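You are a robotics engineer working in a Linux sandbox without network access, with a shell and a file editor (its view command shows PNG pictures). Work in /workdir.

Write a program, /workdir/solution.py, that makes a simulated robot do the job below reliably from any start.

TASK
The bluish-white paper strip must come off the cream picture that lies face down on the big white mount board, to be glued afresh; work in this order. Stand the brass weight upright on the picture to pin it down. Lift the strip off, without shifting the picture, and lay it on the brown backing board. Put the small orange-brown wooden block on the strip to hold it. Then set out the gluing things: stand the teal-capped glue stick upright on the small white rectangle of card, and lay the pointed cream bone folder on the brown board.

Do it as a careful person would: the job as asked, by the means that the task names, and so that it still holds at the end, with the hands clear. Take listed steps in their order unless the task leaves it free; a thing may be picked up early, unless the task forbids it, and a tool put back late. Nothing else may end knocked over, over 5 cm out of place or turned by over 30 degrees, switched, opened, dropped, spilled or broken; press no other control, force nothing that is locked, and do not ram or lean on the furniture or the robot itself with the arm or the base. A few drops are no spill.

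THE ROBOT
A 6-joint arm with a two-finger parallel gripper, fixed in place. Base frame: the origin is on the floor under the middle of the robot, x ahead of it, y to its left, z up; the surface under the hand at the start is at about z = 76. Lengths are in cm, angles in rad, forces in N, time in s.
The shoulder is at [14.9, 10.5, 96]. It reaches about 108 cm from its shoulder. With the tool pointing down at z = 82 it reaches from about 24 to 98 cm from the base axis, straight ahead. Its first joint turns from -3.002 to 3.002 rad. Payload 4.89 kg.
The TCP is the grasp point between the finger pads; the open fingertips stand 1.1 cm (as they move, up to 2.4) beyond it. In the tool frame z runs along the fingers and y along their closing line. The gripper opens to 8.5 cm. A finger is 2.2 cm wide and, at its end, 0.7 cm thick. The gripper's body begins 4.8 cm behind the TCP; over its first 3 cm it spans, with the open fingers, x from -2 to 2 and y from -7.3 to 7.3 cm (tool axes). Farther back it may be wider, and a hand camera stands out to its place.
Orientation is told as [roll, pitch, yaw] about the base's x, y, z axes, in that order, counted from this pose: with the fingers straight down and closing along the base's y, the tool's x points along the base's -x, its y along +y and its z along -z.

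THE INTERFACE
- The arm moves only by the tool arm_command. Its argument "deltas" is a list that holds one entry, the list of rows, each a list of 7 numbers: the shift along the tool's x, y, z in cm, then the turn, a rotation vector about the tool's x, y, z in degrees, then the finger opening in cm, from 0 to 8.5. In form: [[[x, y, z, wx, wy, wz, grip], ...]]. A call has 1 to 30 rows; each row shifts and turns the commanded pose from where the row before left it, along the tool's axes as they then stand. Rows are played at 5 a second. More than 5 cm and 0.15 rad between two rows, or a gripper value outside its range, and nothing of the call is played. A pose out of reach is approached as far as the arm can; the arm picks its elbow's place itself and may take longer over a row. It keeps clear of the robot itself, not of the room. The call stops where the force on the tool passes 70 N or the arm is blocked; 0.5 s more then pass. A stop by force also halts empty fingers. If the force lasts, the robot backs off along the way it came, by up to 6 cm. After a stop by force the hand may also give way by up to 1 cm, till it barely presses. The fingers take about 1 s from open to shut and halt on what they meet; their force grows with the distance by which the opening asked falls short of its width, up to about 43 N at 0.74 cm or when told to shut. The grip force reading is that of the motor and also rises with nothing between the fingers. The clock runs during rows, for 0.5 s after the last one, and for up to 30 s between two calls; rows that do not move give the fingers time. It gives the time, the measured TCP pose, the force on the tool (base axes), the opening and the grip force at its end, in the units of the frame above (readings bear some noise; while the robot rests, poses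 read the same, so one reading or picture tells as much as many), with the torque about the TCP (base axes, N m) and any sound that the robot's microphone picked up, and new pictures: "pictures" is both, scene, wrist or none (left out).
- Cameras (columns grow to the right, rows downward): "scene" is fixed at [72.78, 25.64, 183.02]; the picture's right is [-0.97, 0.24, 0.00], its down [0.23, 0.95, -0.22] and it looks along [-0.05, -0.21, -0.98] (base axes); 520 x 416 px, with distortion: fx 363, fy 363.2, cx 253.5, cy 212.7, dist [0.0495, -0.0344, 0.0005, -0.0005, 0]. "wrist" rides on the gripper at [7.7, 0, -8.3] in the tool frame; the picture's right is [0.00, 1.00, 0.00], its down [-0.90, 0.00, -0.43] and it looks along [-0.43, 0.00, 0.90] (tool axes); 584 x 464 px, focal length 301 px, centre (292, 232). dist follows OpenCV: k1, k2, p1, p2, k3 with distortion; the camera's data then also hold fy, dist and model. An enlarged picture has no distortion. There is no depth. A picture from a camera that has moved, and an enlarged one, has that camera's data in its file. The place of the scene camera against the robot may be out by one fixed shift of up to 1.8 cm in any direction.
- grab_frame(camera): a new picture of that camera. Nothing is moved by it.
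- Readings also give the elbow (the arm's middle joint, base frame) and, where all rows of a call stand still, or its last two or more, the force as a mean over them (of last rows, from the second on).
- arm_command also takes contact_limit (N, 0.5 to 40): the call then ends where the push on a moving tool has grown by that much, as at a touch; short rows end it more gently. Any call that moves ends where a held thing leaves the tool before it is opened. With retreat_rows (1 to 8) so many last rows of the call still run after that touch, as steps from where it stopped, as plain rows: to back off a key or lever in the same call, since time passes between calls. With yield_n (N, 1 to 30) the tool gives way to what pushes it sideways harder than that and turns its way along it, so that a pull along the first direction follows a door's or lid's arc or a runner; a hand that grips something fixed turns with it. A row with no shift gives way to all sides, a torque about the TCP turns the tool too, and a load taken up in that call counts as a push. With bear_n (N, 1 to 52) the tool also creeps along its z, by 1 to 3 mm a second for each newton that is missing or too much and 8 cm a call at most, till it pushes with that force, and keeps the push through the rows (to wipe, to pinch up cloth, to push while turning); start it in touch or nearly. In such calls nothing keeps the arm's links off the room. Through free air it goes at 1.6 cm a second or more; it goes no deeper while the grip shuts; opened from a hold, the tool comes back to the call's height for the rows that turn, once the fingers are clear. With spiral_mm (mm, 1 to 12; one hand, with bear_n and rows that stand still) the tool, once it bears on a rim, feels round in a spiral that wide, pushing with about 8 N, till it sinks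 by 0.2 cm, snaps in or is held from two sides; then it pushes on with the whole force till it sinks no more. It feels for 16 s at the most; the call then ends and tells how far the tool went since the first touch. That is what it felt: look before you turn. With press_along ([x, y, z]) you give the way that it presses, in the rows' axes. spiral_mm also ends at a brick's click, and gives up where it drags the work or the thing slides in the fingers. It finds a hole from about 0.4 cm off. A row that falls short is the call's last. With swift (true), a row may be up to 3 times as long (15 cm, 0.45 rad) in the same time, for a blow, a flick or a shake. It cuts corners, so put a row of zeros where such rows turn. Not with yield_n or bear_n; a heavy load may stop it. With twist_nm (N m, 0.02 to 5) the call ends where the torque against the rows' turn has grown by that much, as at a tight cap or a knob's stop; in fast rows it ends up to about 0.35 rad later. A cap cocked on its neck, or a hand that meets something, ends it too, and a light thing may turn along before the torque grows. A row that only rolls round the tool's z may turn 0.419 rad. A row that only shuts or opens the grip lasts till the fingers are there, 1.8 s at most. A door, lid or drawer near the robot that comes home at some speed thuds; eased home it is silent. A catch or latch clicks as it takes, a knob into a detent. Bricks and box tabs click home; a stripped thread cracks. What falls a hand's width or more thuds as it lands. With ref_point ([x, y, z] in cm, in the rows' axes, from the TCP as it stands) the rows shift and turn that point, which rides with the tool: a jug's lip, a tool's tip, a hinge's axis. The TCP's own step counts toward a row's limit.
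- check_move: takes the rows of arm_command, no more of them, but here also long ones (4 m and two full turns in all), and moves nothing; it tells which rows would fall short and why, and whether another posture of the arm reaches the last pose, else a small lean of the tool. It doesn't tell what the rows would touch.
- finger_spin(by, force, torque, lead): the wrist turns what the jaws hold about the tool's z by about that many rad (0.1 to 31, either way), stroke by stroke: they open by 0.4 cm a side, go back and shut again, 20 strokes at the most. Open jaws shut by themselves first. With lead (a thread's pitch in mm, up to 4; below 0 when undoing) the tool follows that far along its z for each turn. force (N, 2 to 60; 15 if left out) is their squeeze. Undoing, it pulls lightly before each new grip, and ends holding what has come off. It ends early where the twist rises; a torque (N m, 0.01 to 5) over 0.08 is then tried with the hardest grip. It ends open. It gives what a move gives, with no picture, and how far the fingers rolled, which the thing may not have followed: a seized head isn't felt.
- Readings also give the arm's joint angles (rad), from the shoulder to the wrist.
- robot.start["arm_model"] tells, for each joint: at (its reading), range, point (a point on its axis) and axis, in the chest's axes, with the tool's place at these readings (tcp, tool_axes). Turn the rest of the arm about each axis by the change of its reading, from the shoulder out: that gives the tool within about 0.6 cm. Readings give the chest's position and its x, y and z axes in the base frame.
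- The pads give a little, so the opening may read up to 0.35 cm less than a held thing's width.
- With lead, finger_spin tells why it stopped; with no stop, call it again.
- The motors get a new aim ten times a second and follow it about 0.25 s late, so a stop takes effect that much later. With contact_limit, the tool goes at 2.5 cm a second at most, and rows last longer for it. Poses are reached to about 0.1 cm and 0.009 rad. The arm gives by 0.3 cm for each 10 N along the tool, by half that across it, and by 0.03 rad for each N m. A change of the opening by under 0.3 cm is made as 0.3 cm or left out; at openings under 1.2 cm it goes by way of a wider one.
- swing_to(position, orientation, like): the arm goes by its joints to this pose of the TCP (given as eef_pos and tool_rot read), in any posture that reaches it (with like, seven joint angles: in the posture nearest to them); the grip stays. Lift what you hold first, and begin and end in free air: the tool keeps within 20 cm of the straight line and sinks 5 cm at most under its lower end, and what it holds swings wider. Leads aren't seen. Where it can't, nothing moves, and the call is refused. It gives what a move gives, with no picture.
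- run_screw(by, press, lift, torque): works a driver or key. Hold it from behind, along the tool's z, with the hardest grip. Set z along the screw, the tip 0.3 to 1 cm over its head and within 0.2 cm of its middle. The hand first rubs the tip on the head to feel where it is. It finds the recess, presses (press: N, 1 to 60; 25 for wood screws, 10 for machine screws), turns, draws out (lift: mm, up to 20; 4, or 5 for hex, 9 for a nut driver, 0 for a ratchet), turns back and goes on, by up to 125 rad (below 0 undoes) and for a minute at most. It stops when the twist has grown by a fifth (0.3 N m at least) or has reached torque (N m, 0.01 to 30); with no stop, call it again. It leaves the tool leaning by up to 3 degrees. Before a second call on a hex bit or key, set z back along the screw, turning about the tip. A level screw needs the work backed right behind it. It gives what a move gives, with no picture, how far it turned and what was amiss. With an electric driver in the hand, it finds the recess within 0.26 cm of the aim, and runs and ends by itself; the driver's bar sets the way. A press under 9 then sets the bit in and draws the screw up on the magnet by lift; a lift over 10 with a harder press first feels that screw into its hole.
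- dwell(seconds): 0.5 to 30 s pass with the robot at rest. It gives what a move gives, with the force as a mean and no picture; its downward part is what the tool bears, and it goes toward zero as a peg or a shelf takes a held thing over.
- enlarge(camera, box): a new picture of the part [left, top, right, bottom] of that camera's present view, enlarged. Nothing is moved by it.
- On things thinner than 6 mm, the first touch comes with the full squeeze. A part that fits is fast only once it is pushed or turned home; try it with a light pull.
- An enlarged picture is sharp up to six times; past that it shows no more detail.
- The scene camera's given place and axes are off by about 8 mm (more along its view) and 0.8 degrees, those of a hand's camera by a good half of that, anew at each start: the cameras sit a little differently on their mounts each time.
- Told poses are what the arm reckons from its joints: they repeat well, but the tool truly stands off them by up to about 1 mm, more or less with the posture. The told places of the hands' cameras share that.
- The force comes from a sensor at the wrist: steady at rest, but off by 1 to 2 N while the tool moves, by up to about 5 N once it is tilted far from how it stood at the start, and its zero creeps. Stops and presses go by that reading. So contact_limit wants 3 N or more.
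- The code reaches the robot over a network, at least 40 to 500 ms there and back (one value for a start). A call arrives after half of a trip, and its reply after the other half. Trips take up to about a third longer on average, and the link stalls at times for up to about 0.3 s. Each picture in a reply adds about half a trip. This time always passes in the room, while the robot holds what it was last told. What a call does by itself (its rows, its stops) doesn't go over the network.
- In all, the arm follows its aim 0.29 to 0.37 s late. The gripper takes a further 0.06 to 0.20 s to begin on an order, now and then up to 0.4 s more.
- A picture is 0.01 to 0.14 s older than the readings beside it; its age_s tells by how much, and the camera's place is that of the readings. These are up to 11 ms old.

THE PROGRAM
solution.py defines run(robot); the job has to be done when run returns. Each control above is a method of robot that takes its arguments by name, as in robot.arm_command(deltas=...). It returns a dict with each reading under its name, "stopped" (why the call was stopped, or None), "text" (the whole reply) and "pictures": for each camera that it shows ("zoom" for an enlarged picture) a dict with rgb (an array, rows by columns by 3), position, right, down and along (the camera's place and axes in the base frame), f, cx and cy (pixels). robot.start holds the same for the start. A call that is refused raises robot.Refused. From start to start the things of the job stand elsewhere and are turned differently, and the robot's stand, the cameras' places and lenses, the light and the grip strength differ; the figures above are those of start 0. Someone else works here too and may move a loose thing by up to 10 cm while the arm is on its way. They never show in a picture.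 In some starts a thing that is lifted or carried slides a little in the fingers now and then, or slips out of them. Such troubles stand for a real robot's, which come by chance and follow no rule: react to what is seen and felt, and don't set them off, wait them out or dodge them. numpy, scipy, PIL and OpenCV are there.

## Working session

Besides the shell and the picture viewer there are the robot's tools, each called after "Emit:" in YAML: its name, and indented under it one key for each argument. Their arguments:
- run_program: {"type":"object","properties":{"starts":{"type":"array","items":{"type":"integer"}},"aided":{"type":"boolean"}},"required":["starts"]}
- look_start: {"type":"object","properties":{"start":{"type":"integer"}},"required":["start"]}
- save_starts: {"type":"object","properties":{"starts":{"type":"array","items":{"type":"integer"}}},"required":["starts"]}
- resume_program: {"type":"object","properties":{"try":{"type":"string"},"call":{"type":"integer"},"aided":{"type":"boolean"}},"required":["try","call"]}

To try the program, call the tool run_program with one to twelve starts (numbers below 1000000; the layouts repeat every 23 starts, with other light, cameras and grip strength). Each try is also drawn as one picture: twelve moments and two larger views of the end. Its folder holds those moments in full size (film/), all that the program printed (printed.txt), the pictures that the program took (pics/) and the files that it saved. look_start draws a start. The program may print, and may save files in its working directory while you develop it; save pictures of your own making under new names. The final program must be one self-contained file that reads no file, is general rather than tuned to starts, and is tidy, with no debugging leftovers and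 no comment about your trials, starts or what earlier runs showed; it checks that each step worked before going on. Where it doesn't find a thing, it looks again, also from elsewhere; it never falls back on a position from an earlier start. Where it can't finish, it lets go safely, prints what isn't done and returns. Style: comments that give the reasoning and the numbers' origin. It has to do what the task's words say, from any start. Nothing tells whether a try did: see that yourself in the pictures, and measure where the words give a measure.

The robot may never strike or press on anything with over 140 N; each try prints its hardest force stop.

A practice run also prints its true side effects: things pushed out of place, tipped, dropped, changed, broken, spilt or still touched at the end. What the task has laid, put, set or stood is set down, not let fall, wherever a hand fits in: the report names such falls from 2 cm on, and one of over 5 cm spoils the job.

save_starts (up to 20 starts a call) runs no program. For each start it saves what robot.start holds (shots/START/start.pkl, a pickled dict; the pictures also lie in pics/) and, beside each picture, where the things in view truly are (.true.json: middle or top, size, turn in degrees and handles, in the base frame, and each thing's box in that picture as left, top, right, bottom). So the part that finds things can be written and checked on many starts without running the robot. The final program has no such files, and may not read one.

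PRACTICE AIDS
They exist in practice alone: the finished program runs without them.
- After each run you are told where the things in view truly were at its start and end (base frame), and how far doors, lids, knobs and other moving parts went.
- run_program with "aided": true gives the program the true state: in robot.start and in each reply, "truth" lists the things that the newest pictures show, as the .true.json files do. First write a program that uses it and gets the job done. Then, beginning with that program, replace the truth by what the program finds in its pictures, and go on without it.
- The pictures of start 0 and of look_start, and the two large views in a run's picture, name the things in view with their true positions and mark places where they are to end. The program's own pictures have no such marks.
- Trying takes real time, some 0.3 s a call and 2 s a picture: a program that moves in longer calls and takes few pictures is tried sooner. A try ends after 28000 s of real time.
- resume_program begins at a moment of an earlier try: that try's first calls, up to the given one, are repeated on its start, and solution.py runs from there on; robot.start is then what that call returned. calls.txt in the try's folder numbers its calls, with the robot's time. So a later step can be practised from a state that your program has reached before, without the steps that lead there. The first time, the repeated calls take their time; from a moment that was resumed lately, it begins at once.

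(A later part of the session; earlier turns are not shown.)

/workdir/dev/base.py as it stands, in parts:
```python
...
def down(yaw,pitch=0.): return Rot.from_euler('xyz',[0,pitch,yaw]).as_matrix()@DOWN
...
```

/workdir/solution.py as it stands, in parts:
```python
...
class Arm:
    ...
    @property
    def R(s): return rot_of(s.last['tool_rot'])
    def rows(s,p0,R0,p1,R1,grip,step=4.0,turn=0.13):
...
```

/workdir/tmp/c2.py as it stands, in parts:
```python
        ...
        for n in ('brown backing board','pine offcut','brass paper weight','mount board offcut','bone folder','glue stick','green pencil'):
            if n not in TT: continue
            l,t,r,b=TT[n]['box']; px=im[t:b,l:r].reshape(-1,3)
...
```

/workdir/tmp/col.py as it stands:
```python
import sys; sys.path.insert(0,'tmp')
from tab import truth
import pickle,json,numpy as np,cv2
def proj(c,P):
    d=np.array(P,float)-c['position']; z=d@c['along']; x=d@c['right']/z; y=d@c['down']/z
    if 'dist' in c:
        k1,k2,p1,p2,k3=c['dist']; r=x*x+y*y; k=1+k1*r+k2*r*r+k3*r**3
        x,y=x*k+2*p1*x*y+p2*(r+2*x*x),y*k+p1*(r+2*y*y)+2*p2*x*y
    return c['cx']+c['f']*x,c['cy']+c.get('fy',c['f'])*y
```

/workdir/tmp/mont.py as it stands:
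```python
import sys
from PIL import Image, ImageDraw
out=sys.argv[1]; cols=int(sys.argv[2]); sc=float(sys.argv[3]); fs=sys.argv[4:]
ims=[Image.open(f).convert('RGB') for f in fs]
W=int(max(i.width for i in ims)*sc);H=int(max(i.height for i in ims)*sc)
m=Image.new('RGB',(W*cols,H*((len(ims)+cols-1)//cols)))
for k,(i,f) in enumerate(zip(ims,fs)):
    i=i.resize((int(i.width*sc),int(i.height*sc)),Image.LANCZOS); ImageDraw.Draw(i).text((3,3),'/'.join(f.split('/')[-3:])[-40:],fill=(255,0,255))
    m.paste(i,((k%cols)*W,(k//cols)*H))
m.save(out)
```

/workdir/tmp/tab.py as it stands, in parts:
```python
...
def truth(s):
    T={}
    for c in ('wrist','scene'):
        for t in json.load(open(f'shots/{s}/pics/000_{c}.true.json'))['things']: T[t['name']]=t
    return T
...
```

```bash
cd /workdir; sed -i "s/if n not in TT: continue/if n not in TT or 'box' not in TT[n]: continue/" tmp/c2.py; python3 tmp/c2.py | tail -n +5; python3 tmp/mont.py tmp/m.png 3 0.7 shots/{49,44,57,64,71,51}/pics/000_wrist.png
```

```text
bone folder scene            79 [ 51.03  60.93 106.83 202.69 224.76] [0.02 0.03 0.06 0.08 0.11] [3.01 3.27 3.54 3.82 3.97]
bone folder wrist            61 [ 48.73  58.15  77.21 185.88 216.31] [0.04 0.05 0.08 0.11 0.16] [2.88 3.4  3.71 4.12 4.54]
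brass paper weight scene     80 [42.26 44.31 47.7  53.38 60.47] [0.25 0.38 0.48 0.57 0.6 ] [2.25 2.55 2.97 3.35 3.55]
brass paper weight wrist     67 [38.39 41.2  43.59 49.02 66.23] [0.21 0.36 0.52 0.61 0.67] [1.14 1.97 2.97 3.75 4.34]
brown backing board scene    77 [32.6  33.61 34.89 35.94 36.7 ] [0.44 0.46 0.47 0.48 0.5 ] [2.05 2.37 2.6  2.95 3.48]
brown backing board wrist    65 [ 23.35  33.31  35.01  37.02 109.93] [0.02 0.34 0.46 0.48 0.5 ] [0.83 2.07 2.79 3.18 3.65]
glue stick scene             80 [181.3  182.92 184.23 185.87 187.26] [0.42 0.48 0.53 0.56 0.58] [1.64 1.8  1.95 2.13 2.37]
glue stick wrist             57 [178.04 182.88 184.9  186.76 205.78] [0.06 0.49 0.55 0.59 0.61] [1.27 1.79 2.11 2.4  3.18]
green pencil scene           51 [145.09 148.07 151.26 154.05 160.85] [0.27 0.33 0.38 0.45 0.49] [0.99 1.14 1.32 1.56 1.63]
green pencil wrist           51 [147.82 149.08 151.26 158.74 165.23] [0.2  0.33 0.46 0.52 0.56] [1.28 1.6  1.8  2.13 2.53]
mount board offcut scene     73 [137.47 197.55 207.37 216.15 235.32] [0.01 0.03 0.06 0.09 0.11] [3.19 3.35 3.51 3.87 4.03]
mount board offcut wrist     53 [188.45 198.22 209.07 215.35 225.26] [0.02 0.04 0.06 0.11 0.14] [3.33 3.57 4.03 4.31 4.54]
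pine offcut scene            80 [28.37 29.33 29.83 31.23 32.73] [0.47 0.5  0.54 0.57 0.59] [2.58 2.83 3.05 3.29 3.42]
pine offcut wrist            70 [26.6  29.28 30.8  32.35 68.38] [0.18 0.47 0.55 0.58 0.61] [2.5  3.03 3.42 3.69 3.95]
tabVscene                    80 [54.53 59.85 66.17 76.05 85.51] [0.98 1.02 1.05 1.09 1.13] [0.88 0.91 0.95 0.98 1.01]
```

View /workdir/tmp/m.png

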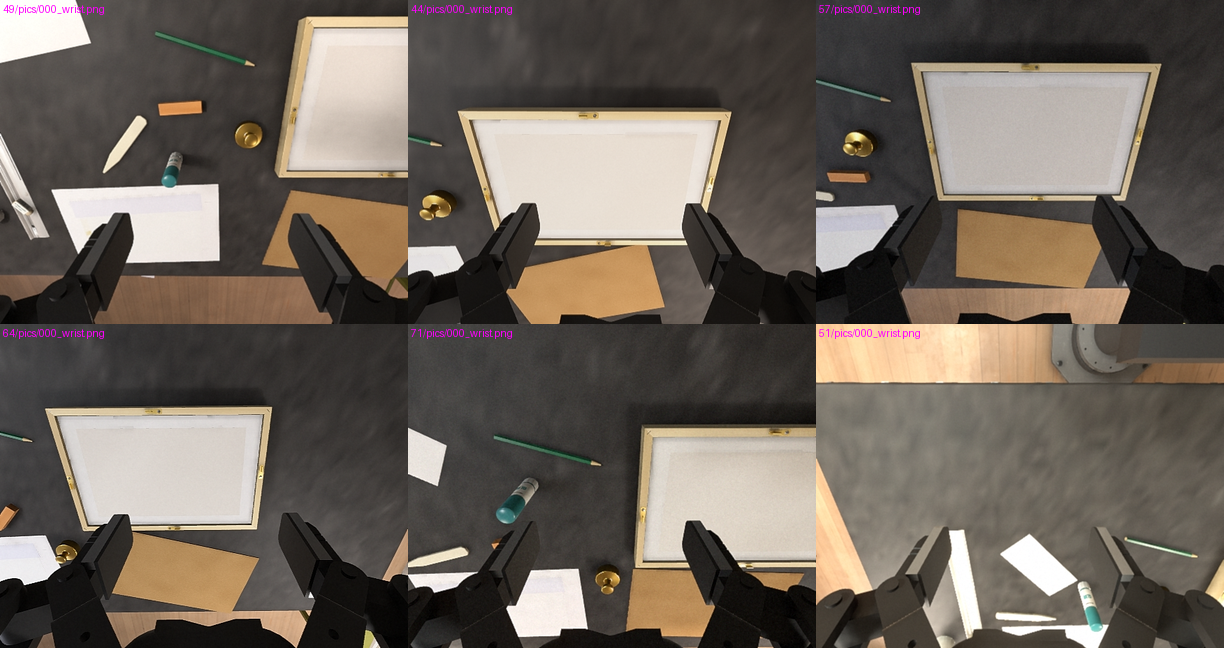

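```bash
cd /workdir; python3 - <<'E'
import pickle,numpy as np
A=np.array([np.r_[pickle.load(open(f'shots/{s}/start.pkl','rb'))['arm_model']['point'][0],pickle.load(open(f'shots/{s}/start.pkl','rb'))['joint angles']] for s in range(80)])
print(A.min(0),A.max(0))
E
cat > dev/p1_vision.py <<'E'
"""Take the paper strip off the picture and set out the gluing things.

The fixed camera tells roughly where things are; the hand camera, calibrated on the
mount board, measures each thing just before it is gripped and checks it once it is
set down. Heights are found by touch. Lengths are in cm, angles in rad, forces in N.
"""
from dataclasses import dataclass, replace
from itertools import product

import cv2
import numpy as np
from scipy.optimize import least_squares
from scipy.spatial.transform import Rotation

TABLE = 76.0  # height of the table top, from the task's description

# Length, width and height of the things, as measured. "mount" is the white mount
# board, "board" the brown backing board, "card" the small white rectangle.
SIZE = {
    "mount": (36.5, 23.4, 0.1),
    "board": (36.5, 23.4, 0.3),
    "card": (17.0, 8.0, 0.1),
    "strip": (29.7, 4.7, 0.2),
    "weight": (5.0, 5.0, 4.4),
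    "block": (7.5, 2.0, 1.4),
    "glue": (2.5, 2.5, 9.7),
    "folder": (15.1, 2.2, 0.6),
}
FLAT = ("mount", "board", "card", "strip")
DISC_HEIGHT = 2.0  # the weight is a disc this high with a knob on it
CAP_LENGTH = 4.6  # the teal part of the glue stick


# ---------------------------------------------------------------- geometry

def unit(angle):
    return np.array([np.cos(angle), np.sin(angle)])


def wrap(angle, period=2 * np.pi):
    return (angle + period / 2) % period - period / 2


def ramp(value, zero_at, one_at):
    """A soft threshold, rising or falling from 0 to 1 between the two values."""
    return np.clip((value - zero_at) / (one_at - zero_at), 0.0, 1.0)


@dataclass
class Thing:
    """A thing on the table: a box with its length along `angle`."""
    name: str
    xy: np.ndarray
    angle: float
    length: float
    width: float
    height: float

    @classmethod
    def at(cls, name, xy, angle=0.0):
        return cls(name, np.array(xy, float), angle, *SIZE[name])

    @property
    def axes(self):
        return np.array([unit(self.angle), unit(self.angle + np.pi / 2)])

    @property
    def half(self):
        return np.array([self.length, self.width]) / 2

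    @property
    def is_round(self):
        return self.length == self.width

    def world(self, local):
        return self.xy + np.asarray(local) @ self.axes

    def local(self, xy):
        return (np.asarray(xy) - self.xy) @ self.axes.T

    def depth(self, xy):
        """How far points lie inside the footprint; below 0 they are outside."""
        local = np.abs(self.local(xy))
        if self.is_round:
            return self.width / 2 - np.linalg.norm(local, axis=-1)
        return (self.half - local).min(axis=-1)

    def outline(self, grow=0.0):
        """Points round the footprint, at most about 1 cm apart."""
        a, b = self.half + grow
        if self.is_round:
            return self.xy + a * unit(np.linspace(0, 2 * np.pi, 16, endpoint=False)).T
        ends = np.array([(a, b), (-a, b), (-a, -b), (a, -b), (a, b)])
        return self.world(np.vstack([np.linspace(p, q, int(np.abs(q - p).max()) + 2)
                                     for p, q in zip(ends, ends[1:])]))


def at_height(xy, z):
    return np.concatenate([xy, np.full(xy.shape[:-1] + (1,), z)], axis=-1)


# ---------------------------------------------------------------- pictures

class View:
    """A picture, its camera, and how much each pixel looks like each material."""

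    def __init__(self, picture, fix, blockers=()):
        """`fix` corrects the camera's told pose. `blockers` are sets of points whose
        hulls (the hand, a held thing) hide the table."""
        self.picture = picture
        self.matrix = np.array([[picture["f"], 0, picture["cx"]],
                                [0, picture.get("fy", picture["f"]), picture["cy"]], [0, 0, 1.0]])
        self.dist = np.array(picture.get("dist", np.zeros(5)), float)
        self.correct(fix)
        self.hidden = self.covered(blockers, margin=14)  # px; about the camera's mounting error
        self._classify()

    def correct(self, fix):
        """Shift (first three numbers) and turn the told camera along its own axes."""
        told = np.column_stack([self.picture[k] for k in ("right", "down", "along")])
        self.position = np.array(self.picture["position"]) + told @ fix[:3]
        self.axes = told @ Rotation.from_rotvec(fix[3:]).as_matrix()

    def pixels(self, points):
        """Where points appear; those beside or behind the camera land far outside."""
        seen = (points - self.position) @ self.axes
        x, y = (np.clip(seen[..., i] / np.maximum(seen[..., 2], 0.5), -8, 8) for i in (0, 1))
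        k1, k2, p1, p2, k3 = self.dist
        r = np.minimum(x * x + y * y, 1.2)  # the lens model only holds within the picture
        gain = 1 + r * (k1 + r * (k2 + r * k3))
        x, y = (x * gain + 2 * p1 * x * y + p2 * (r + 2 * x * x),
                y * gain + 2 * p2 * x * y + p1 * (r + 2 * y * y))
        return np.stack([x, y], axis=-1) * np.diag(self.matrix)[:2] + self.matrix[:2, 2]

    def ground(self, pixels, z):
        """Where the rays through these pixels meet the level plane at height z."""
        flat = cv2.undistortPoints(np.reshape(pixels, (-1, 1, 2)).astype(float), self.matrix, self.dist)
        rays = at_height(flat[:, 0], 1.0) @ self.axes.T
        return self.position[:2] + rays[:, :2] * (z - self.position[2]) / rays[:, 2:]

    def covered(self, hulls, margin):
        """Mask of the pixels covered by the hulls of these sets of points."""
        mask = np.zeros(self.picture["rgb"].shape[:2], np.uint8)
        for points in hulls:
            hull = cv2.convexHull(np.round(self.pixels(points)).astype(np.int32))
            cv2.fillConvexPoly(mask, hull, 1)
        return cv2.dilate(mask, np.ones((2 * margin + 1,) * 2, np.uint8)) > 0

    def sample(self, field, xy, z):
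        """A field's values over a 2-D array of table points; NaN where they aren't seen."""
        uv = self.pixels(at_height(xy, z)).astype(np.float32)
        field = np.where(self.hidden, np.nan, field).astype(np.float32)
        return cv2.remap(field, uv, None, cv2.INTER_LINEAR, borderValue=float("nan"))

    def _classify(self):
        """Exposure and colour cast vary, so the dark grey table is the reference for both.
        Against it paper is 3 to 4 times as bright, and the hues (degrees) are: wooden
        floor 25, block 30, brown board 35, brass 40 to 55, pencil 150, teal cap 185."""
        rgb = cv2.GaussianBlur(self.picture["rgb"].astype(np.float32), (0, 0), 0.8)
        bright = rgb.mean(axis=2)
        grey = ~self.hidden & (np.ptp(rgb, axis=2) < 0.3 * rgb.max(axis=2) + 4)
        level = np.percentile(bright[grey], 8)
        for _ in range(3):  # climb from the table's darkest parts to its median
            table = grey & (bright < 1.7 * level)
            level = np.median(bright[table])
        cast = np.median(rgb[table] / bright[table][:, None].clip(1), axis=0)
        hue, sat, value = cv2.split(cv2.cvtColor((rgb / cast).astype(np.float32), cv2.COLOR_RGB2HSV))

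        paper = min(3.4 * level, 255.0)  # in a bright picture paper is clipped at 255
        light = ramp(bright, level + 0.25 * (paper - level), level + 0.65 * (paper - level))
        vivid = ramp(sat, 0.24, 0.36) * ramp(value, 0.7 * level, 1.1 * level)
        self.hue, self.rgb = hue, rgb
        self.white = light * ramp(sat, 0.32, 0.22)
        self.table = (1 - light) * (1 - vivid)
        self.warm = vivid * ramp(hue, 12, 18) * ramp(hue, 75, 65)
        self.brown = self.warm * ramp(hue, 29, 32) * ramp(hue, 43, 39) * ramp(sat, 0.33, 0.41)
        self.orange = self.warm * ramp(hue, 36, 33) * ramp(sat, 0.36, 0.46)
        self.brass = self.warm * ramp(hue, 33, 38)
        self.teal = vivid * ramp(hue, 165, 172) * ramp(hue, 198, 193)


def grid(centre, radius, step):
    """A square of table points; x runs along the rows' index, y along the columns'."""
    ticks = np.arange(-round(radius / step), round(radius / step) + 1) * step
    return centre + np.stack(np.meshgrid(ticks, ticks, indexing="ij"), axis=-1)


def match(view, name, inside, outside, z, centre, radius):
    """The pose within `radius` of `centre` at which the thing's footprint is filled by
    the `inside` field and ringed by the `outside` field. Unseen parts count as neutral.
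    Returns the thing and its score over the seen parts (1 at best)."""
    length, width, _ = SIZE[name]
    step = float(np.clip(width / 12, 0.3, 0.8))
    band = float(np.clip(width / 4, 0.9, 1.6))
    extent = np.hypot(length, width) / 2 + band
    points = grid(centre, radius + extent, step)
    maps = [2 * view.sample(field, points, z) - 1 for field in (inside, outside)]
    votes = [np.nan_to_num(m) for m in maps]
    allowed = np.linalg.norm(points - centre, axis=-1) <= radius
    stencil = grid(np.zeros(2), extent, step)

    def parts(thing, xy):
        depth = thing.depth(xy)
        return depth > 0, (depth < -0.15) & (depth > -band - 0.15)

    best, best_total = None, -np.inf
    # Between two angles tried, the thing's ends move by about two cells.
    turns = 1 if length == width else int(np.pi * length / (4 * step))
    for angle in np.arange(turns) * np.pi / turns:
        kernels = parts(Thing.at(name, (0, 0), angle), stencil)
        total = sum(cv2.filter2D(v, -1, (k / k.sum()).astype(np.float32)) for v, k in zip(votes, kernels))
        cell = np.unravel_index(np.argmax(np.where(allowed, total, -2)), total.shape)
        if total[cell] > best_total:
            best, best_total = Thing.at(name, points[cell], angle), total[cell]
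    values = [m[part] for m, part in zip(maps, parts(best, points))]
    if min(np.isfinite(v).mean() for v in values) < 0.45:  # too little of it is in view
        return best, -1.0
    return best, float(np.mean([np.nanmean(v) for v in values]))


def edge_points(view, thing, field, z, reach):
    """Where `field` falls off within `reach` of the thing's outline.
    Returns the points and, for each, the outward normal in the thing's own axes."""
    if thing.is_round:
        normals = unit(np.linspace(0, 2 * np.pi, 48, endpoint=False)).T
        feet = normals * thing.width / 2
    else:
        feet, normals = [], []
        for normal in np.array([(1.0, 0), (-1, 0), (0, 1), (0, -1)]):
            side = np.abs(normal[::-1]) * thing.half
            for share in np.linspace(-0.85, 0.85, int(np.clip(3 * side.max(), 5, 30))):
                feet.append(normal * thing.half + share * side)
                normals.append(normal)
        feet, normals = np.array(feet), np.array(normals)
    offsets = np.linspace(-reach, reach, 41)
    profiles = view.sample(field, thing.world(feet[:, None] + offsets[:, None] * normals[:, None]), z)
    # Across a clean step from 1 to 0, the profile's mean tells where the step is.
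    clean = (np.isfinite(profiles).all(axis=1) & (profiles[:, :4].mean(axis=1) > 0.7)
             & (profiles[:, -4:].mean(axis=1) < 0.3))
    shifts = (2 * profiles[clean].mean(axis=1) - 1) * reach
    return thing.world(feet[clean] + shifts[:, None] * normals[clean]), normals[clean]


def edge_errors(thing, points, normals, grow):
    """How far edge points lie outside the outline, grown by `grow` along each own axis."""
    half = thing.half + grow
    expected = half.mean() if thing.is_round else np.abs(normals) @ half
    return (thing.local(points) * normals).sum(axis=1) - expected


def refine(view, thing, field, z):
    """Fit a matched thing to its edges. Its size may give a little, since side faces
    and blur widen its image."""
    for reach in (min(1.5, 0.4 * thing.width), min(0.8, 0.3 * thing.width)):
        points, normals = edge_points(view, thing, field, z, reach)
        if len(points) < 8:
            break

        def moved(q, start=thing):
            return replace(start, xy=start.xy + q[:2], angle=start.angle + q[2] * (not start.is_round))

        def errors(q):
            return np.r_[edge_errors(moved(q), points, normals, q[3:]), 0.03 * q[:3], 0.3 * q[3:]]

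        thing = moved(least_squares(errors, np.zeros(5), loss="soft_l1", f_scale=0.05).x)
    return thing


def calibrate(views, mounts, shift_error, turn_error, known=None):
    """The correction to a camera's told pose under which its views of the mount board
    agree with each other and with the board's size (and its `known` pose, if given).
    `mounts` is the board as found in each view. Returns the correction and the board."""
    z = TABLE + SIZE["mount"][2]
    first = known or mounts[0]
    edges = []
    for view, mount in zip(views, mounts):
        mount = replace(mount, angle=first.angle + wrap(mount.angle - first.angle, np.pi))
        points, normals = edge_points(view, mount, view.white, z, 0.8)
        edges.append((view.pixels(at_height(points, z)), normals))
    spread = np.r_[[shift_error] * 3, [turn_error] * 3, [1e-3 if known else 10.0] * 3, 0.05, 0.05]

    def board(q):
        return replace(first, xy=first.xy + q[6:8], angle=first.angle + q[8])

    def errors(q):
        parts = [q / spread]
        for view, (pixels, normals) in zip(views, edges):
            view.correct(q[:6])
            parts.append(edge_errors(board(q), view.ground(pixels, z), normals, q[9:]) / 0.1)
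        return np.concatenate(parts)

    q = least_squares(errors, np.zeros(11), x_scale=np.minimum(spread, 1), loss="soft_l1").x
    errors(q)  # leaves the views corrected
    return q[:6], board(q)


def solid(thing, grow=0.0):
    """Points whose hull is the space that the thing takes up."""
    outline = thing.outline(grow)
    return np.vstack([at_height(outline, TABLE), at_height(outline, TABLE + thing.height + grow)])


def strip_field(view, mount):
    """The strip is bluer than the mount board and the picture: blue over green is 4 to
    8 % higher. Off the mount board it is simply white."""
    on_mount = view.covered([solid(mount, 0.5)], 0)
    paper = on_mount & ~view.hidden & (view.white > 0.9)
    if paper.sum() < 500:
        return view.white * ~on_mount
    blue = cv2.GaussianBlur(np.log((view.rgb[..., 2] + 1) / (view.rgb[..., 1] + 1)), (0, 0), 1.2)
    # The strip covers a sixth of the mount board, so the top tenth of the values is strip.
    usual, bluest = np.percentile(blue[paper], [50, 95])
    contrast = max(bluest - usual, 0.02)
    return view.white * np.where(on_mount, ramp(blue, usual + 0.4 * contrast, usual + 0.8 * contrast), 1)


def find_glue(view, centre, radius):
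    """The glue stick, by its teal cap. How wide the cap looks tells how far away it is,
    and so whether the stick stands or lies."""
    count, labels = cv2.connectedComponents(((view.teal > 0.5) & ~view.hidden).astype(np.uint8))
    best, best_area = None, 0.0
    for label in range(1, count):
        pixels = np.argwhere(labels == label)[:, ::-1]
        if len(pixels) < 12:
            continue
        z = TABLE + SIZE["glue"][2] - CAP_LENGTH / 2
        middle, sides, _ = cv2.minAreaRect(view.ground(pixels, z).astype(np.float32))
        area = sides[0] * sides[1]
        if (np.linalg.norm(middle - centre) < radius and 1.3 < min(sides) < 3.6 and max(sides) < 9
                and area > best_area):
            best, best_area = Thing.at("glue", middle), area
            best.sides = sides
    return best


def find(view, name, known, centre, radius):
    """The named thing within `radius` of `centre`, or None. `known` holds the things
    found before, which tell look-alikes apart."""
    if name == "glue":
        return find_glue(view, centre, radius)
    z = TABLE + SIZE[name][2] / (1 if name in FLAT else 2)
    outside = None
    if name in ("mount", "card"):
        # Ringed by table: that rules out the mat in the frame and paper on the floor.
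        inside, outside = view.white, view.table
    elif name == "board":
        inside = view.brown
    elif name == "strip":
        inside = strip_field(view, known["mount"])
    elif name == "folder":
        inside = view.white
    elif name == "block":
        inside = view.orange
    else:
        inside, z = view.brass, TABLE + DISC_HEIGHT * 0.8
    thing, score = match(view, name, inside, 1 - inside if outside is None else outside, z, centre, radius)
    thing = refine(view, thing, inside, z)
    thing.score = score
    return thing
E
cat > tmp/t1.py <<'E'
import sys,time; sys.path.insert(0,'tmp'); sys.path.insert(0,'dev')
from tab import truth
import pickle,json
from p1_vision import *
N={'board':'brown backing board','card':'mount board offcut','weight':'brass paper weight','block':'pine offcut','glue':'glue stick','folder':'bone folder','mount':'watercolour picture'}
from collections import defaultdict
S=defaultdict(list)
for s in range(int(sys.argv[1]),int(sys.argv[2])):
    d=pickle.load(open(f'shots/{s}/start.pkl','rb')); T=truth(s%23); t0=time.time()
    v=View(d['pictures']['scene'],np.zeros(6)); known={}
    c=v.ground(v.matrix[:2,2],TABLE)[0]
    for n in ('mount','board','card','weight','block','glue','folder'):
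        t=find(v,n,known,c,70); known[n]=t
        e=np.linalg.norm(t.xy-T[N[n]]['centre'][:2]) if t else -1
        if e>5 or e<0: print(s,n,'err %.1f'%e,getattr(t,'score',0))
        else: S[n].append((e,getattr(t,'score',0)))
print(time.time()-t0)
for n in S: a=np.array(S[n]); print(n,len(a),'err',np.percentile(a[:,0],[50,100]).round(1),'score',np.sort(a[:,1])[[0,1,2,5,len(a)//2]].round(2))
E
python3 tmp/t1.py 0 80
```

```text
[ 6.     0.     0.    -1.709 -0.321  0.     1.513  1.679  1.569 -1.707] [6.    0.    0.    1.55  0.227 0.    2.121 1.986 1.574 1.55 ]
23 card err 72.7 0.5220347046852112
2.055208206176758
mount 80 err [1.9 3.7] score [0.58 0.59 0.63 0.84 0.93]
board 80 err [1.8 4.2] score [0.7  0.8  0.82 0.84 0.93]
card 79 err [1.6 4. ] score [0.75 0.75 0.77 0.83 0.91]
weight 80 err [1.8 3.8] score [0.63 0.7  0.72 0.77 0.88]
block 80 err [1.7 3.8] score [0.52 0.53 0.59 0.73 0.81]
glue 80 err [1.7 4. ] score [0. 0. 0. 0. 0.]
folder 80 err [1.7 3.8] score [0.67 0.79 0.8  0.81 0.84]
```

```bash
cd /workdir; ls . dev tmp runs; cat > tmp/t2.py <<'E'
import sys,time; sys.path.insert(0,'tmp'); sys.path.insert(0,'dev')
from tab import truth
import pickle,json
from p1_vision import *
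N={'board':'brown backing board','card':'mount board offcut','weight':'brass paper weight','block':'pine offcut','glue':'glue stick','folder':'bone folder','mount':'watercolour picture'}
from collections import defaultdict
S=defaultdict(list); F=defaultdict(list)
for s in range(0,80):
    d=pickle.load(open(f'shots/{s}/start.pkl','rb')); T=truth(s%23)
    for n in ('mount','board','card','weight','block','folder'):
        v=View(d['pictures']['scene'],np.zeros(6)); c=v.ground(v.matrix[:2,2],TABLE)[0]
        t=find(v,n,{},np.array(T[N[n]]['centre'][:2]),6); S[n].append((round(t.score,2),s))
        if s%2: continue
        # best false match once the thing itself is painted over
        m=v.covered([solid(t,1.0)],1)
        for k in ('white','brown','orange','brass'): getattr(v,k)[m]=0
        v.table[m]=1
        t=find(v,n,{},c,70); F[n].append((round(t.score,2),s))
for n in S: print(n,'low',sorted(S[n])[:5],'false',sorted(F[n])[::-1][:5])
E
python3 tmp/t2.py
```

```text
.:
dev
pics
runs
shots
solution.py
start0
tmp

dev:
base.py
e1.py
e2.py
e3.py
e4.py
e5.py
e6.py
p1_vision.py

runs:
003_start0
004_start0
005_start0
006_start0
007_start0
008_start0
009_start0

tmp:
c2.py
col.py
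geo.py
m.png
mont.py
s0.png
scenes0.png
scenes1.png
t1.py
tab.py
w0.png
mount low [(0.55, 3), (0.59, 65), (0.66, 13), (0.75, 41), (0.83, 50)] false [(0.81, 22), (0.74, 6), (0.67, 8), (0.63, 2), (0.6, 44)]
board low [(0.72, 41), (0.81, 22), (0.82, 45), (0.82, 58), (0.83, 72)] false [(-1.0, 78), (-1.0, 76), (-1.0, 74), (-1.0, 72), (-1.0, 70)]
card low [(0.36, 23), (0.75, 3), (0.77, 28), (0.78, 39), (0.8, 51)] false [(0.55, 46), (0.55, 40), (0.55, 28), (0.55, 0), (0.54, 50)]
weight low [(0.62, 14), (0.7, 37), (0.72, 38), (0.75, 28), (0.76, 60)] false [(0.48, 54), (0.45, 72), (0.43, 42), (0.38, 52), (0.33, 66)]
block low [(0.52, 13), (0.53, 58), (0.61, 35), (0.62, 12), (0.67, 41)] false [(0.51, 6), (0.5, 10), (0.49, 2), (0.47, 62), (0.46, 44)]
folder low [(0.66, 3), (0.79, 5), (0.8, 7), (0.81, 36), (0.81, 41)] false [(0.69, 50), (0.61, 40), (0.6, 42), (0.58, 8), (0.56, 28)]
```

```bash
cd /workdir; cat > tmp/cls.py <<'E'
import numpy as np,cv2
def paint(v):
    o=np.zeros(v.white.shape+(3,),'f')
    for k,c in (('table',(40,40,40)),('white',(255,255,255)),('brown',(0,120,0)),('orange',(255,0,0)),('brass',(0,0,200)),('teal',(0,255,255))):
        o+=getattr(v,k)[...,None]*np.array(c,'f')
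    o[v.hidden]=o[v.hidden]*0.5+np.array([90,0,90])
    return o.clip(0,255).astype('uint8')
E
python3 - <<'E'
import sys; sys.path.insert(0,'/workdir/tmp'); sys.path.insert(0,'/workdir/dev')
import pickle
from p1_vision import *; from cls import paint
a=[];b=[]
for s in (3,65,13,58):
    d=pickle.load(open(f'/workdir/shots/{s}/start.pkl','rb')); v=View(d['pictures']['scene'],np.zeros(6)); a.append(v.picture['rgb']); b.append(paint(v))
cv2.imwrite('/workdir/tmp/m.png',cv2.resize(np.vstack([np.hstack(a),np.hstack(b)]),None,fx=0.8,fy=0.8,interpolation=cv2.INTER_AREA)[...,::-1])
E
```

```text
(no output)
```

View /workdir/tmp/m.png

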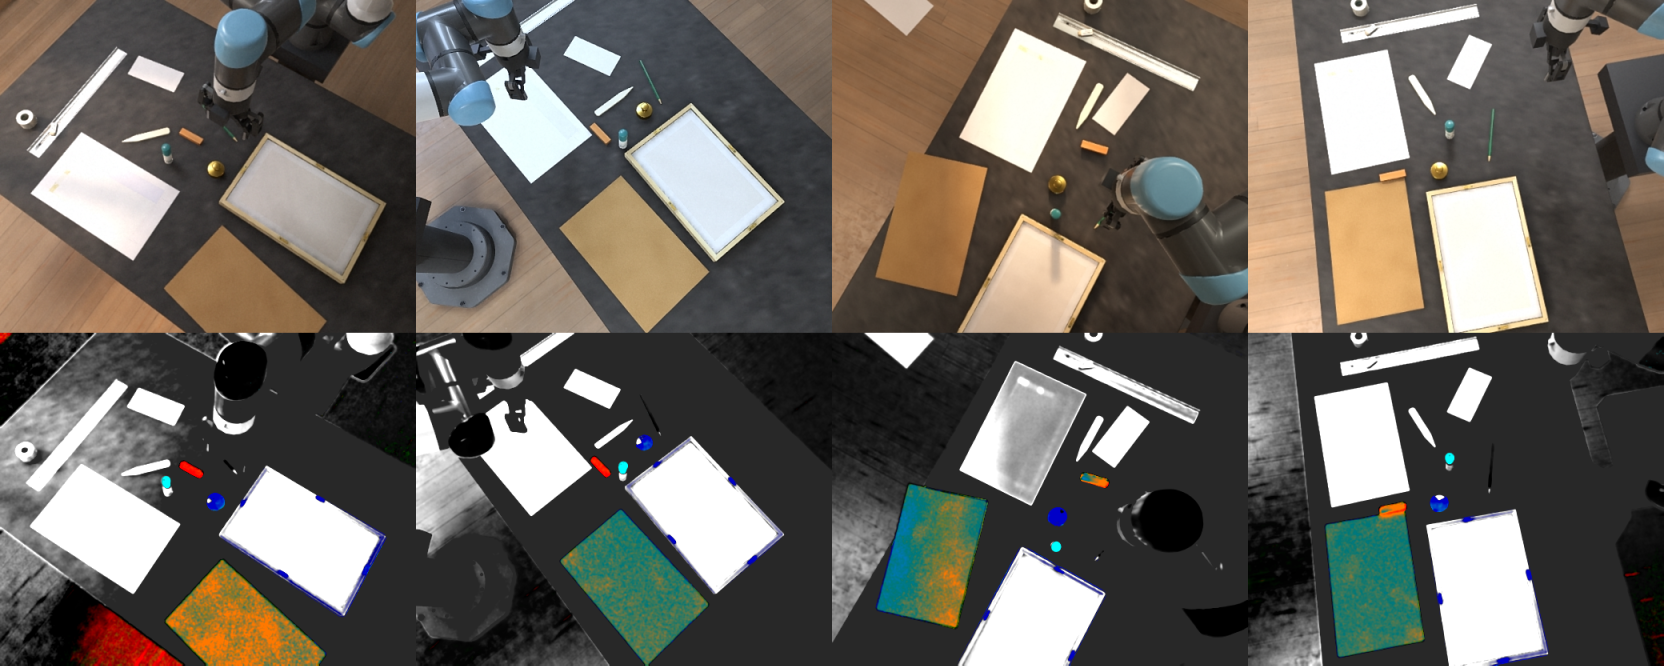

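```bash
cd /workdir; python3 - <<'E'
import re
s=open('dev/p1_vision.py').read()
a=s.index('    def _classify(self):'); b=s.index('def grid(')
s=s[:a]+'''    def _classify(self):
        """Exposure and colour cast vary, so the dark grey table is the reference for both.
        Against it paper is 3 to 4 times as bright, and the hues (degrees) are: wooden
        floor 25, block 30, brown board 35, brass 40 to 55, pencil 150, teal cap 185."""
        raw = cv2.GaussianBlur(self.picture["rgb"].astype(np.float32), (0, 0), 0.8) + 1
        bright = raw.mean(axis=2)
        raw_sat = np.ptp(raw, axis=2) / raw.max(axis=2)
        grey = ~self.hidden & (raw_sat < 0.35)
        usual = np.percentile(bright[grey], 8)
        for _ in range(3):  # climb from the table's darkest parts to its median
            table = grey & (bright < 1.7 * usual)
            usual = np.median(bright[table])
        self.rgb = raw / np.median(raw[table] / bright[table][:, None], axis=0)
        hue, sat, value = cv2.split(cv2.cvtColor(self.rgb, cv2.COLOR_RGB2HSV))
        level = np.full_like(bright, usual)
        for _ in range(4):  # follow the table into pools of light, but not over an edge
            table = (grey & (sat < 0.2) & (bright < np.minimum(1.45 * level, 190))).astype(np.float32)
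            total, weight = (cv2.blur(cv2.blur(m, (41, 41)), (41, 41)) for m in (table * bright, table))
            level = (total + 0.02 * usual) / (weight + 0.02)

        paper = np.minimum(3.4 * level, 255.0)  # in a bright picture paper is clipped at 255
        light = ramp(bright, level + 0.25 * (paper - level), level + 0.65 * (paper - level))
        vivid = ramp(sat, 0.24, 0.36) * ramp(value, 0.7 * level, 1.1 * level)
        self.hue = hue
        self.white = light * ramp(np.minimum(sat, raw_sat), 0.32, 0.22)  # clipped paper has no cast
        self.table = (1 - light) * (1 - vivid)
        self.warm = vivid * ramp(hue, 12, 18) * ramp(hue, 75, 65)
        self.brown = self.warm * ramp(hue, 29, 32) * ramp(hue, 43, 39) * ramp(sat, 0.33, 0.41)
        self.orange = self.warm * ramp(hue, 42, 37) * ramp(sat, 0.36, 0.44)
        self.brass = self.warm * ramp(hue, 33, 37)
        self.teal = vivid * ramp(hue, 165, 172) * ramp(hue, 198, 193)


'''+s[b:]
s=s.replace('''    allowed = np.linalg.norm(points - centre, axis=-1) <= radius
''','''    distance = np.linalg.norm(points - centre, axis=-1)
    bias = np.where(distance <= radius, -0.03 * distance / radius, -9.0)  # breaks ties
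''')
s=s.replace('''        total = sum(cv2.filter2D(v, -1, (k / k.sum()).astype(np.float32)) for v, k in zip(votes, kernels))
        cell = np.unravel_index(np.argmax(np.where(allowed, total, -2)), total.shape)
''','''        total = bias + sum(cv2.filter2D(v, -1, (k / k.sum()).astype(np.float32))
                           for v, k in zip(votes, kernels))
        cell = np.unravel_index(np.argmax(total), total.shape)
''')
a=s.index('def find_glue(')
s=s[:a]+'''def warm_field(view, name, board):
    """The block or the weight. The brown board lies between them in colour, so on it
    they are told by their difference from it: the block's red over green is about 10 %
    higher, and brass is at least 5 degrees yellower."""
    field = view.orange if name == "block" else view.brass
    if board is None:
        return field
    on_board = view.covered([solid(board, 0.4)], 1)
    sample = on_board & ~view.hidden & (view.warm > 0.9)
    if sample.sum() < 200:
        return field
    if name == "block":
        red = cv2.GaussianBlur(np.log(view.rgb[..., 0] / view.rgb[..., 1]), (0, 0), 1.0)
        stands_out = ramp(red - np.median(red[sample]), 0.035, 0.075)
    else:
        stands_out = ramp(view.hue - np.median(view.hue[sample]), 2.5, 5.5)
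    return field * np.where(on_board, stands_out, 1)


def find_glue(view, centre, radius):
    """The glue stick, by its teal cap. How wide the cap looks tells how far away it is,
    and so whether the stick stands or lies."""
    count, labels = cv2.connectedComponents(((view.teal > 0.5) & ~view.hidden).astype(np.uint8))
    best, best_area = None, 0.0
    for label in range(1, count):
        pixels = np.argwhere(labels == label)[:, ::-1]
        if len(pixels) < 12:
            continue
        z = TABLE + SIZE["glue"][2] - CAP_LENGTH / 2
        middle, sides, _ = cv2.minAreaRect(view.ground(pixels, z).astype(np.float32))
        area = sides[0] * sides[1]
        if (np.linalg.norm(middle - centre) < radius and 1.3 < min(sides) < 3.6 and max(sides) < 9
                and area > best_area):
            best, best_area = Thing.at("glue", middle), area
            best.sides = sides
    return best


def find(view, name, known, centre, radius):
    """The named thing within `radius` of `centre`, or None. `known` holds the things
    found before, which tell look-alikes apart."""
    if name == "glue":
        return find_glue(view, centre, radius)
    z = TABLE + (SIZE[name][2] if name in FLAT else min(SIZE[name][2], 3.2) / 2)
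    if name == "board":
        inside = view.brown
    elif name == "strip":
        inside = strip_field(view, known["mount"])
    elif name in ("block", "weight"):
        inside = warm_field(view, name, known.get("board"))
    else:
        inside = view.white
    # A ring of table rules out the mat in the picture frame and paper on the floor.
    outside = view.table if name in ("mount", "card") else 1 - inside
    thing, score = match(view, name, inside, outside, z, centre, radius)
    if score < LEAST_SCORE[name]:
        return None
    thing = refine(view, thing, inside, z)
    thing.score = score
    return thing
'''
s=s.replace("np.log((view.rgb[..., 2] + 1) / (view.rgb[..., 1] + 1))","np.log(view.rgb[..., 2] / view.rgb[..., 1])")
s=s.replace('''CAP_LENGTH = 4.6  # the teal part of the glue stick
''','''CAP_LENGTH = 4.6  # the teal part of the glue stick
# A thing in plain view scores 0.7 to 0.95 in match(); look-alikes stay under these.
LEAST_SCORE = {"mount": 0.55, "board": 0.55, "card": 0.62, "strip": 0.5,
               "weight": 0.5, "block": 0.55, "folder": 0.65}
''')
open('dev/p1_vision.py','w').write(s)
E
cat > dev/p2_arm.py <<'E'


# ---------------------------------------------------------------- the hand and the arm

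FULLY_OPEN = 8.5
PAD_HALF_WIDTH = 1.1


def tip_length(opening):
    """How far the fingertips stand beyond the TCP, measured by touching the table."""
    return float(np.interp(opening, [0, 2, 3, 4, 5, 6.5, 8.5], [2.4, 2.4, 2.35, 2.23, 2.09, 1.74, 1.06]))


def hand_boxes(opening):
    """The half of the hand at y > 0, as (low, high) corners in tool axes; measured in
    side views of the hand."""
    y, tip = opening / 2, tip_length(opening)
    return np.array([
        [(-1.1, y, tip - 3.8), (1.1, y + 0.7, tip)],  # pad
        [(-1.1, y + 0.7, tip - 4.3), (1.1, y + 1.4, tip - 0.6)],  # its backing
        [(-1.9, y - 0.2, tip - 6.0), (1.9, y + 3.2, tip - 3.9)],  # knuckle
        [(-2.0, 0.0, -9.6), (2.0, 6.3 + 0.12 * opening, tip - 6.0)],  # links and palm
        [(-3.8, 0.0, -20.0), (3.8, 3.8, -10.3)],  # body
        [(-5.8, 0.0, -12.4), (-2.9, 1.9, -8.5)],  # box on its side
        [(2.9, 0.0, -12.0), (10.0, 1.6, -8.2)],  # camera
    ])


@dataclass
class Pose:
    """A pose of the TCP. The fingers close across `yaw`, the camera trails behind, and
    `lean` tips the fingers forward about their closing line."""
    p: np.ndarray
    yaw: float
    lean: float = 0.0
    roll: float = 0.0

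    @cached_property
    def axes(self):
        turn = Rotation.from_euler("xyz", [self.roll, -self.lean, self.yaw])
        return turn.as_matrix() @ np.diag([-1.0, 1.0, -1.0])

    def shifted(self, x=0.0, y=0.0, z=0.0):
        return replace(self, p=self.p + (x, y, z))

    def at_z(self, z):
        return self.shifted(z=z - self.p[2])

    def carried(self, start, end):
        """This pose after the thing in its fingers has gone from `start` to `end`."""
        return replace(self, p=np.r_[end.world(start.local(self.p[:2])), self.p[2]],
                       yaw=self.yaw + end.angle - start.angle)

    def clearance(self, opening, points):
        """The least distance from the hand to these points."""
        local = (points - self.p) @ self.axes
        local[:, 1] = np.abs(local[:, 1])
        low, high = hand_boxes(opening).transpose(1, 0, 2)[:, :, None]
        gaps = np.maximum(np.maximum(low - local, local - high), 0)
        return float(np.sqrt((gaps ** 2).sum(axis=-1).min(initial=100.0)))


class Arm:
    """Moves by poses in the base frame, and knows what it can reach."""

    def __init__(self, robot):
        self.robot = robot
        self.reading = robot.start
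        self.opening = FULLY_OPEN  # the opening last asked for
        model = robot.start["arm_model"]
        base, shoulder, _, elbow, wrist1, wrist2, flange = np.array(model["point"]) + robot.start["chest position"]
        side, link = np.array(model["axis"][1]), np.array(model["axis"][5])
        self.pivot, self.shoulder_z = base[:2], shoulder[2]
        self.side_offset = (flange - base) @ side
        self.span = sum(np.linalg.norm(np.cross(b - a, side)) for a, b in ((shoulder, elbow), (elbow, wrist1)))
        self.link_length = abs((flange - wrist2) @ link)
        self.hand_length = (model["tcp"] - np.array(model["point"][5])) @ model["axis"][6]

    @property
    def pose(self):
        roll, pitch, yaw = self.reading["tool_rot"]
        return Pose(np.array(self.reading["eef_pos"], float), yaw, -pitch, roll)

    @property
    def width(self):
        return self.reading["width"]

    def bearing(self, xy):
        """The direction of a point from the first joint's axis."""
        x, y = xy[:2] - self.pivot
        return np.arctan2(y, x)

    def reaches(self, pose):
        """Whether the pose leaves the elbow 1 cm of stretch and the last joint, which
        ends at 3.05 rad, a quarter of a radian."""
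        along = pose.axes[:, 2]
        wrist = pose.p - self.hand_length * along
        radius = np.linalg.norm(wrist[:2] - self.pivot)
        if radius < 28:
            return False
        heading = self.bearing(wrist) - np.arcsin(self.side_offset / radius)
        back = np.cross(np.r_[unit(heading + np.pi / 2), 0], along)
        wrist = wrist + self.link_length * back / np.linalg.norm(back)
        span = np.hypot((wrist[:2] - self.pivot) @ unit(heading), wrist[2] - self.shoulder_z)
        return span < self.span - 1.0 and abs(wrap(pose.yaw - heading)) < 2.8

    def drawn_in(self, pose):
        """The pose, drawn toward the robot as far as it takes to reach it."""
        step = -0.5 * unit(self.bearing(pose.p))
        for count in range(80):
            if self.reaches(pose.shifted(*count * step)):
                return pose.shifted(*count * step)
        return pose

    def play(self, rows, **options):
        """Play rows, 30 to a call. Returns False if the robot stopped them."""
        for first in range(0, len(rows), 30):
            deltas = [[[float(value) for value in row] for row in rows[first:first + 30]]]
            self.reading = self.robot.arm_command(deltas=deltas, pictures="none", **options)
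            if self.reading["stopped"]:
                return False
        return True

    def follow(self, poses, **options):
        rows, here = [], self.pose
        for there in poses:
            turn = Rotation.from_matrix(here.axes.T @ there.axes).as_rotvec(degrees=True)
            rows.append([*(there.p - here.p) @ here.axes, *turn, self.opening])
            here = there
        return self.play(rows, **options)

    def move(self, goal, step=3.5, **options):
        """Go to a pose in steps of at most `step` cm and 0.12 rad. Radius and bearing
        change evenly, which keeps a long way as well within reach as its ends are; the
        yaw counts from the bearing, so the last joint never runs into its stop."""
        def polar(pose):
            bearing = self.bearing(pose.p)
            return np.array([np.linalg.norm(pose.p[:2] - self.pivot), bearing, pose.p[2],
                             wrap(pose.yaw - bearing + 0.2) - 0.2, pose.lean, pose.roll])

        start = polar(self.pose)
        change = polar(goal) - start
        change[1] = wrap(change[1])
        way = np.linalg.norm(change[:3] * (1, start[0] + max(change[0], 0), 1))
        turn = np.linalg.norm([change[1] + change[3], change[4], change[5]])
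        count = int(max(way / step, turn / 0.12)) + 1
        poses = []
        for share in np.arange(1, count + 1) / count:
            radius, bearing, z, yaw, lean, roll = start + share * change
            poses.append(Pose(np.r_[self.pivot + radius * unit(bearing), z], bearing + yaw, lean, roll))
        return self.follow(poses, **options)

    def shift_z(self, dz, step=2.0, **options):
        """Go straight up or down."""
        count = int(np.ceil(abs(dz) / step))
        return self.follow([self.pose.shifted(z=dz * k / count) for k in range(1, count + 1)], **options)

    def touch(self, depth):
        """Sink by up to `depth` till something is felt; True if so. At 0.5 cm/s the
        arm's lag of 0.3 s adds only about 5 N to the 3 N asked for."""
        return not self.shift_z(-depth, step=0.1, contact_limit=3)

    def fingers(self, *openings, **options):
        """Stand still and go through these openings, one to a row."""
        self.opening = openings[-1]
        return self.play([[0] * 6 + [opening] for opening in openings], **options)

    def hand_hulls(self):
        """The fingers and the palm as sets of corners in the base frame."""
        pose = self.pose
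        return [pose.p + np.array(list(product(*box.T))) * (1, side, 1) @ pose.axes.T
                for box in hand_boxes(self.width)[:4] for side in (1, -1)]
E
sed -i 's/^from itertools import product/from functools import cached_property\nfrom itertools import product/' dev/p1_vision.py
cat > dev/p3_job.py <<'E'


# ---------------------------------------------------------------- the job

HOVER = TABLE + 14.5  # TCP height at which the fingertips pass 2 cm over the glue stick
SURVEY = TABLE + 25.0  # from here the hand camera takes in a whole board
MOVED = 13.0  # search radius for a thing that someone may have moved by 10 cm
CLUTTER = 3.4  # height taken for all that has no name here; that of the picture frame
STRIP_HANG = 13.5  # how far the ends of the strip hang below the TCP
ATTEMPTS = 5


class Unfinished(Exception):
    """A step can't be completed."""


@dataclass
class Grasp:
    pose: Pose
    opening: float  # on the way in and out
    cost: float


class Job:
    def __init__(self, robot):
        self.robot = robot
        self.arm = Arm(robot)
        self.known = {}  # name -> Thing, where last seen
        self.fix = {"scene": np.zeros(6), "wrist": np.zeros(6)}
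        self.view = None  # the hand camera's last view
        self.held = None  # (name, corners of the held thing in tool axes)
        self.ridge = None  # where the strip was let go

    # ------------------------------------------------------------ looking

    def snap(self):
        """Take a view with the hand camera and update every thing that shows in it."""
        hulls, pose = self.arm.hand_hulls(), self.arm.pose
        if self.held:
            hulls.append(pose.p + self.held[1] @ pose.axes.T)
        picture = self.robot.grab_frame(camera="wrist")["pictures"]["wrist"]
        self.view = View(picture, self.fix["wrist"], hulls)
        seen = set()
        for name, last in list(self.known.items()):
            if not (self.held and name == self.held[0]):
                thing = find(self.view, name, self.known, last.xy, MOVED)
                if thing is not None:
                    self.known[name] = thing
                    seen.add(name)
        return seen

    def overview(self):
        return View(self.robot.grab_frame(camera="scene")["pictures"]["scene"], self.fix["scene"])

    def rise(self, z=HOVER):
        """Go up to at least this height: straight up as far as that is within reach."""
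        pose = self.arm.pose
        if pose.p[2] < min(z, TABLE + 8) - 0.5:
            self.arm.shift_z(min(z, TABLE + 8) - pose.p[2])
        if self.arm.pose.p[2] < z - 0.5:
            self.arm.move(self.arm.drawn_in(pose.at_z(z)))

    def look(self, xy, z=SURVEY, turn=0.0):
        """Look at a place from above, with the hand turned by `turn` from the bearing.
        For a far place the tool leans toward it."""
        yaw = self.arm.bearing(xy) + turn
        for lean in (0.0, 0.15, 0.3) if turn == 0 else (0.0,):
            pose = Pose(np.r_[xy - (z - TABLE) * np.tan(lean) * unit(yaw), z], yaw, lean)
            if self.arm.reaches(pose):
                break
        self.rise()
        if not self.held:
            self.arm.opening = FULLY_OPEN
        self.arm.move(self.arm.drawn_in(pose))
        return self.snap()

    def guesses(self, name):
        """Places to look for a thing: where it was, where the fixed camera shows it (also
        with the arm drawn aside), and last the whole working area."""
        if name in self.known:
            yield self.known[name].xy
        middle = None
        for turn in (None, -0.9, 0.9):
            if turn is not None:
                bearing = self.arm.bearing(middle) + turn
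                self.rise()
                self.arm.move(Pose(np.r_[self.arm.pivot + 45 * unit(bearing), SURVEY], bearing))
            view = self.overview()
            middle = view.ground(view.matrix[:2, 2], TABLE)[0]
            thing = find(view, name, self.known, middle, 70)
            if thing is not None:
                yield thing.xy
        for turn, radius in product((0.0, -0.45, 0.45), (80, 55)):
            yield self.arm.pivot + radius * unit(self.arm.bearing(middle) + turn)

    def locate(self, name, z=SURVEY):
        """Find a thing and measure it from above."""
        for xy in self.guesses(name):
            if name not in self.look(xy, z):
                thing = find(self.view, name, self.known, xy, 35)
                if thing is None:
                    continue
                self.known[name] = thing
            if np.linalg.norm(self.known[name].xy - xy) < 6 or name in self.look(self.known[name].xy, z):
                return self.known[name]
        raise Unfinished(f"the {name} is nowhere to be seen")

    def survey(self):
        """Find everything, and calibrate both cameras on the mount board."""
        first = View(self.robot.start["pictures"]["scene"], self.fix["scene"])
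        middle = first.ground(first.matrix[:2, 2], TABLE)[0]
        mount = find(first, "mount", {}, middle, 70)
        if mount is not None:
            self.known["mount"] = mount
        mount = self.locate("mount")
        # Views from other sides and heights separate the camera's error from the board's place.
        views, mounts = [self.view], [mount]
        for turn, z in ((1.3, SURVEY - 4), (-1.3, SURVEY + 4)):
            if "mount" in self.look(mount.xy, z, turn) and np.linalg.norm(self.known["mount"].xy - mount.xy) < 3:
                views.append(self.view)
                mounts.append(self.known["mount"])
        # The spreads are the errors stated for the two cameras' mounts.
        self.fix["wrist"], self.known["mount"] = calibrate(views, mounts, 0.5, 0.008)
        mount = find(first, "mount", {}, mount.xy, 6)
        if mount is not None:
            self.fix["scene"], _ = calibrate([first], [mount], 1.5, 0.012, self.known["mount"])
        for name in ("board", "card", "weight", "block", "glue", "folder"):
            thing = find(first, name, self.known, middle, 70)
            if thing is not None:
                self.known[name] = thing
        for name in ("glue", "weight", "block", "folder"):  # the hand has to keep clear of these
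            if name not in self.known:
                self.locate(name)

    def obstacles(self, besides):
        """Points on all that the hand must not touch: the known things, and whatever
        else the last view shows on the table."""
        others = [t for t in self.known.values() if t.name not in FLAT and t.name != besides]
        points = [at_height(t.outline(), z) for t in others
                  for z in TABLE + np.linspace(0.3, t.height, int(t.height) + 2)]
        explained = self.view.covered([solid(t, 0.7) for t in self.known.values()], 2)
        cells = grid(self.arm.pose.p[:2], 22, 0.4)
        taken = np.nan_to_num(self.view.sample((1 - self.view.table) * ~explained, cells, TABLE)) > 0.6
        taken = cv2.morphologyEx(taken.astype(np.uint8), cv2.MORPH_OPEN, np.ones((2, 2), np.uint8))
        rims = cells[taken > cv2.erode(taken, np.ones((3, 3), np.uint8))]
        return np.vstack(points + [at_height(rims, TABLE + h) for h in (0.5, 2.0, CLUTTER)])

    # ------------------------------------------------------------ planning

    def grasps(self, thing):
        """Ways to take a thing from above, across its width, each with a cost."""
        opening = min(thing.width + 1.8, FULLY_OPEN)
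        # The fingertips stop just over the table; the glue stick is held by its cap.
        tips = TABLE + {"weight": 0.5, "glue": thing.height - 3.7}.get(thing.name, 0.15)
        held_at = (tips + TABLE + min(thing.height, DISC_HEIGHT if thing.name == "weight" else 99)) / 2
        yaws = np.arange(24) * np.pi / 12 if thing.is_round else thing.angle + np.array([0, np.pi])
        offsets = (0.0,) if thing.is_round else thing.length * np.array([0, 0.12, -0.12, 0.25, -0.25])
        for yaw, offset, lean in product(yaws, offsets, (0.0, 0.17, -0.17, 0.35, -0.35)):
            z = tips + tip_length(thing.width) * np.cos(lean) + PAD_HALF_WIDTH * abs(np.sin(lean))
            xy = thing.world((offset, 0)) - (z - held_at) * np.tan(lean) * unit(yaw)
            yield Grasp(Pose(np.r_[xy, z], yaw, lean), opening, 6 * abs(lean) + 0.4 * abs(offset))

    def pose_cost(self, pose, opening, obstacles):
        """Infinite if the hand can't get there or comes within 0.3 cm of something (about
        the error of the calibrated camera); else it prefers 2 cm of room and a plain wrist."""
        if not (self.arm.reaches(pose) and self.arm.reaches(pose.at_z(max(pose.p[2], TABLE + 8)))):
            return np.inf
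        near = obstacles[np.linalg.norm(obstacles[:, :2] - pose.p[:2], axis=1) < 16]
        room = pose.clearance(opening, near)
        if room < 0.3:
            return np.inf
        return 2 * max(0.0, 2 - room) ** 2 + 0.2 * abs(wrap(pose.yaw - self.arm.bearing(pose.p)))

    def best_spot(self, thing, grasp, spots, obstacles, limit=np.inf):
        """Of `spots`, pairs of a cost and a place for the thing, the cheapest one under
        `limit` for this grasp. Returns its cost and the hand's pose there."""
        best = None
        for cost, spot in sorted(spots, key=lambda pair: pair[0]):
            if cost >= limit:
                break
            pose = grasp.pose.carried(thing, spot)
            cost += self.pose_cost(pose, grasp.opening, obstacles)
            if cost < limit:
                limit, best = cost, pose
        return limit, best

    def best_grasp(self, thing, grasps, spots):
        """The cheapest grasp, counting what it leaves possible at the destination."""
        obstacles = self.obstacles(thing.name)
        least = min(cost for cost, _ in spots)
        rated = [(g.cost + self.pose_cost(g.pose, g.opening, obstacles), g) for g in grasps]
        best, limit = None, np.inf
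        for cost, grasp in sorted(rated, key=lambda pair: pair[0]):
            if cost + least >= limit:
                break
            rest, pose = self.best_spot(thing, grasp, spots, obstacles, limit - cost)
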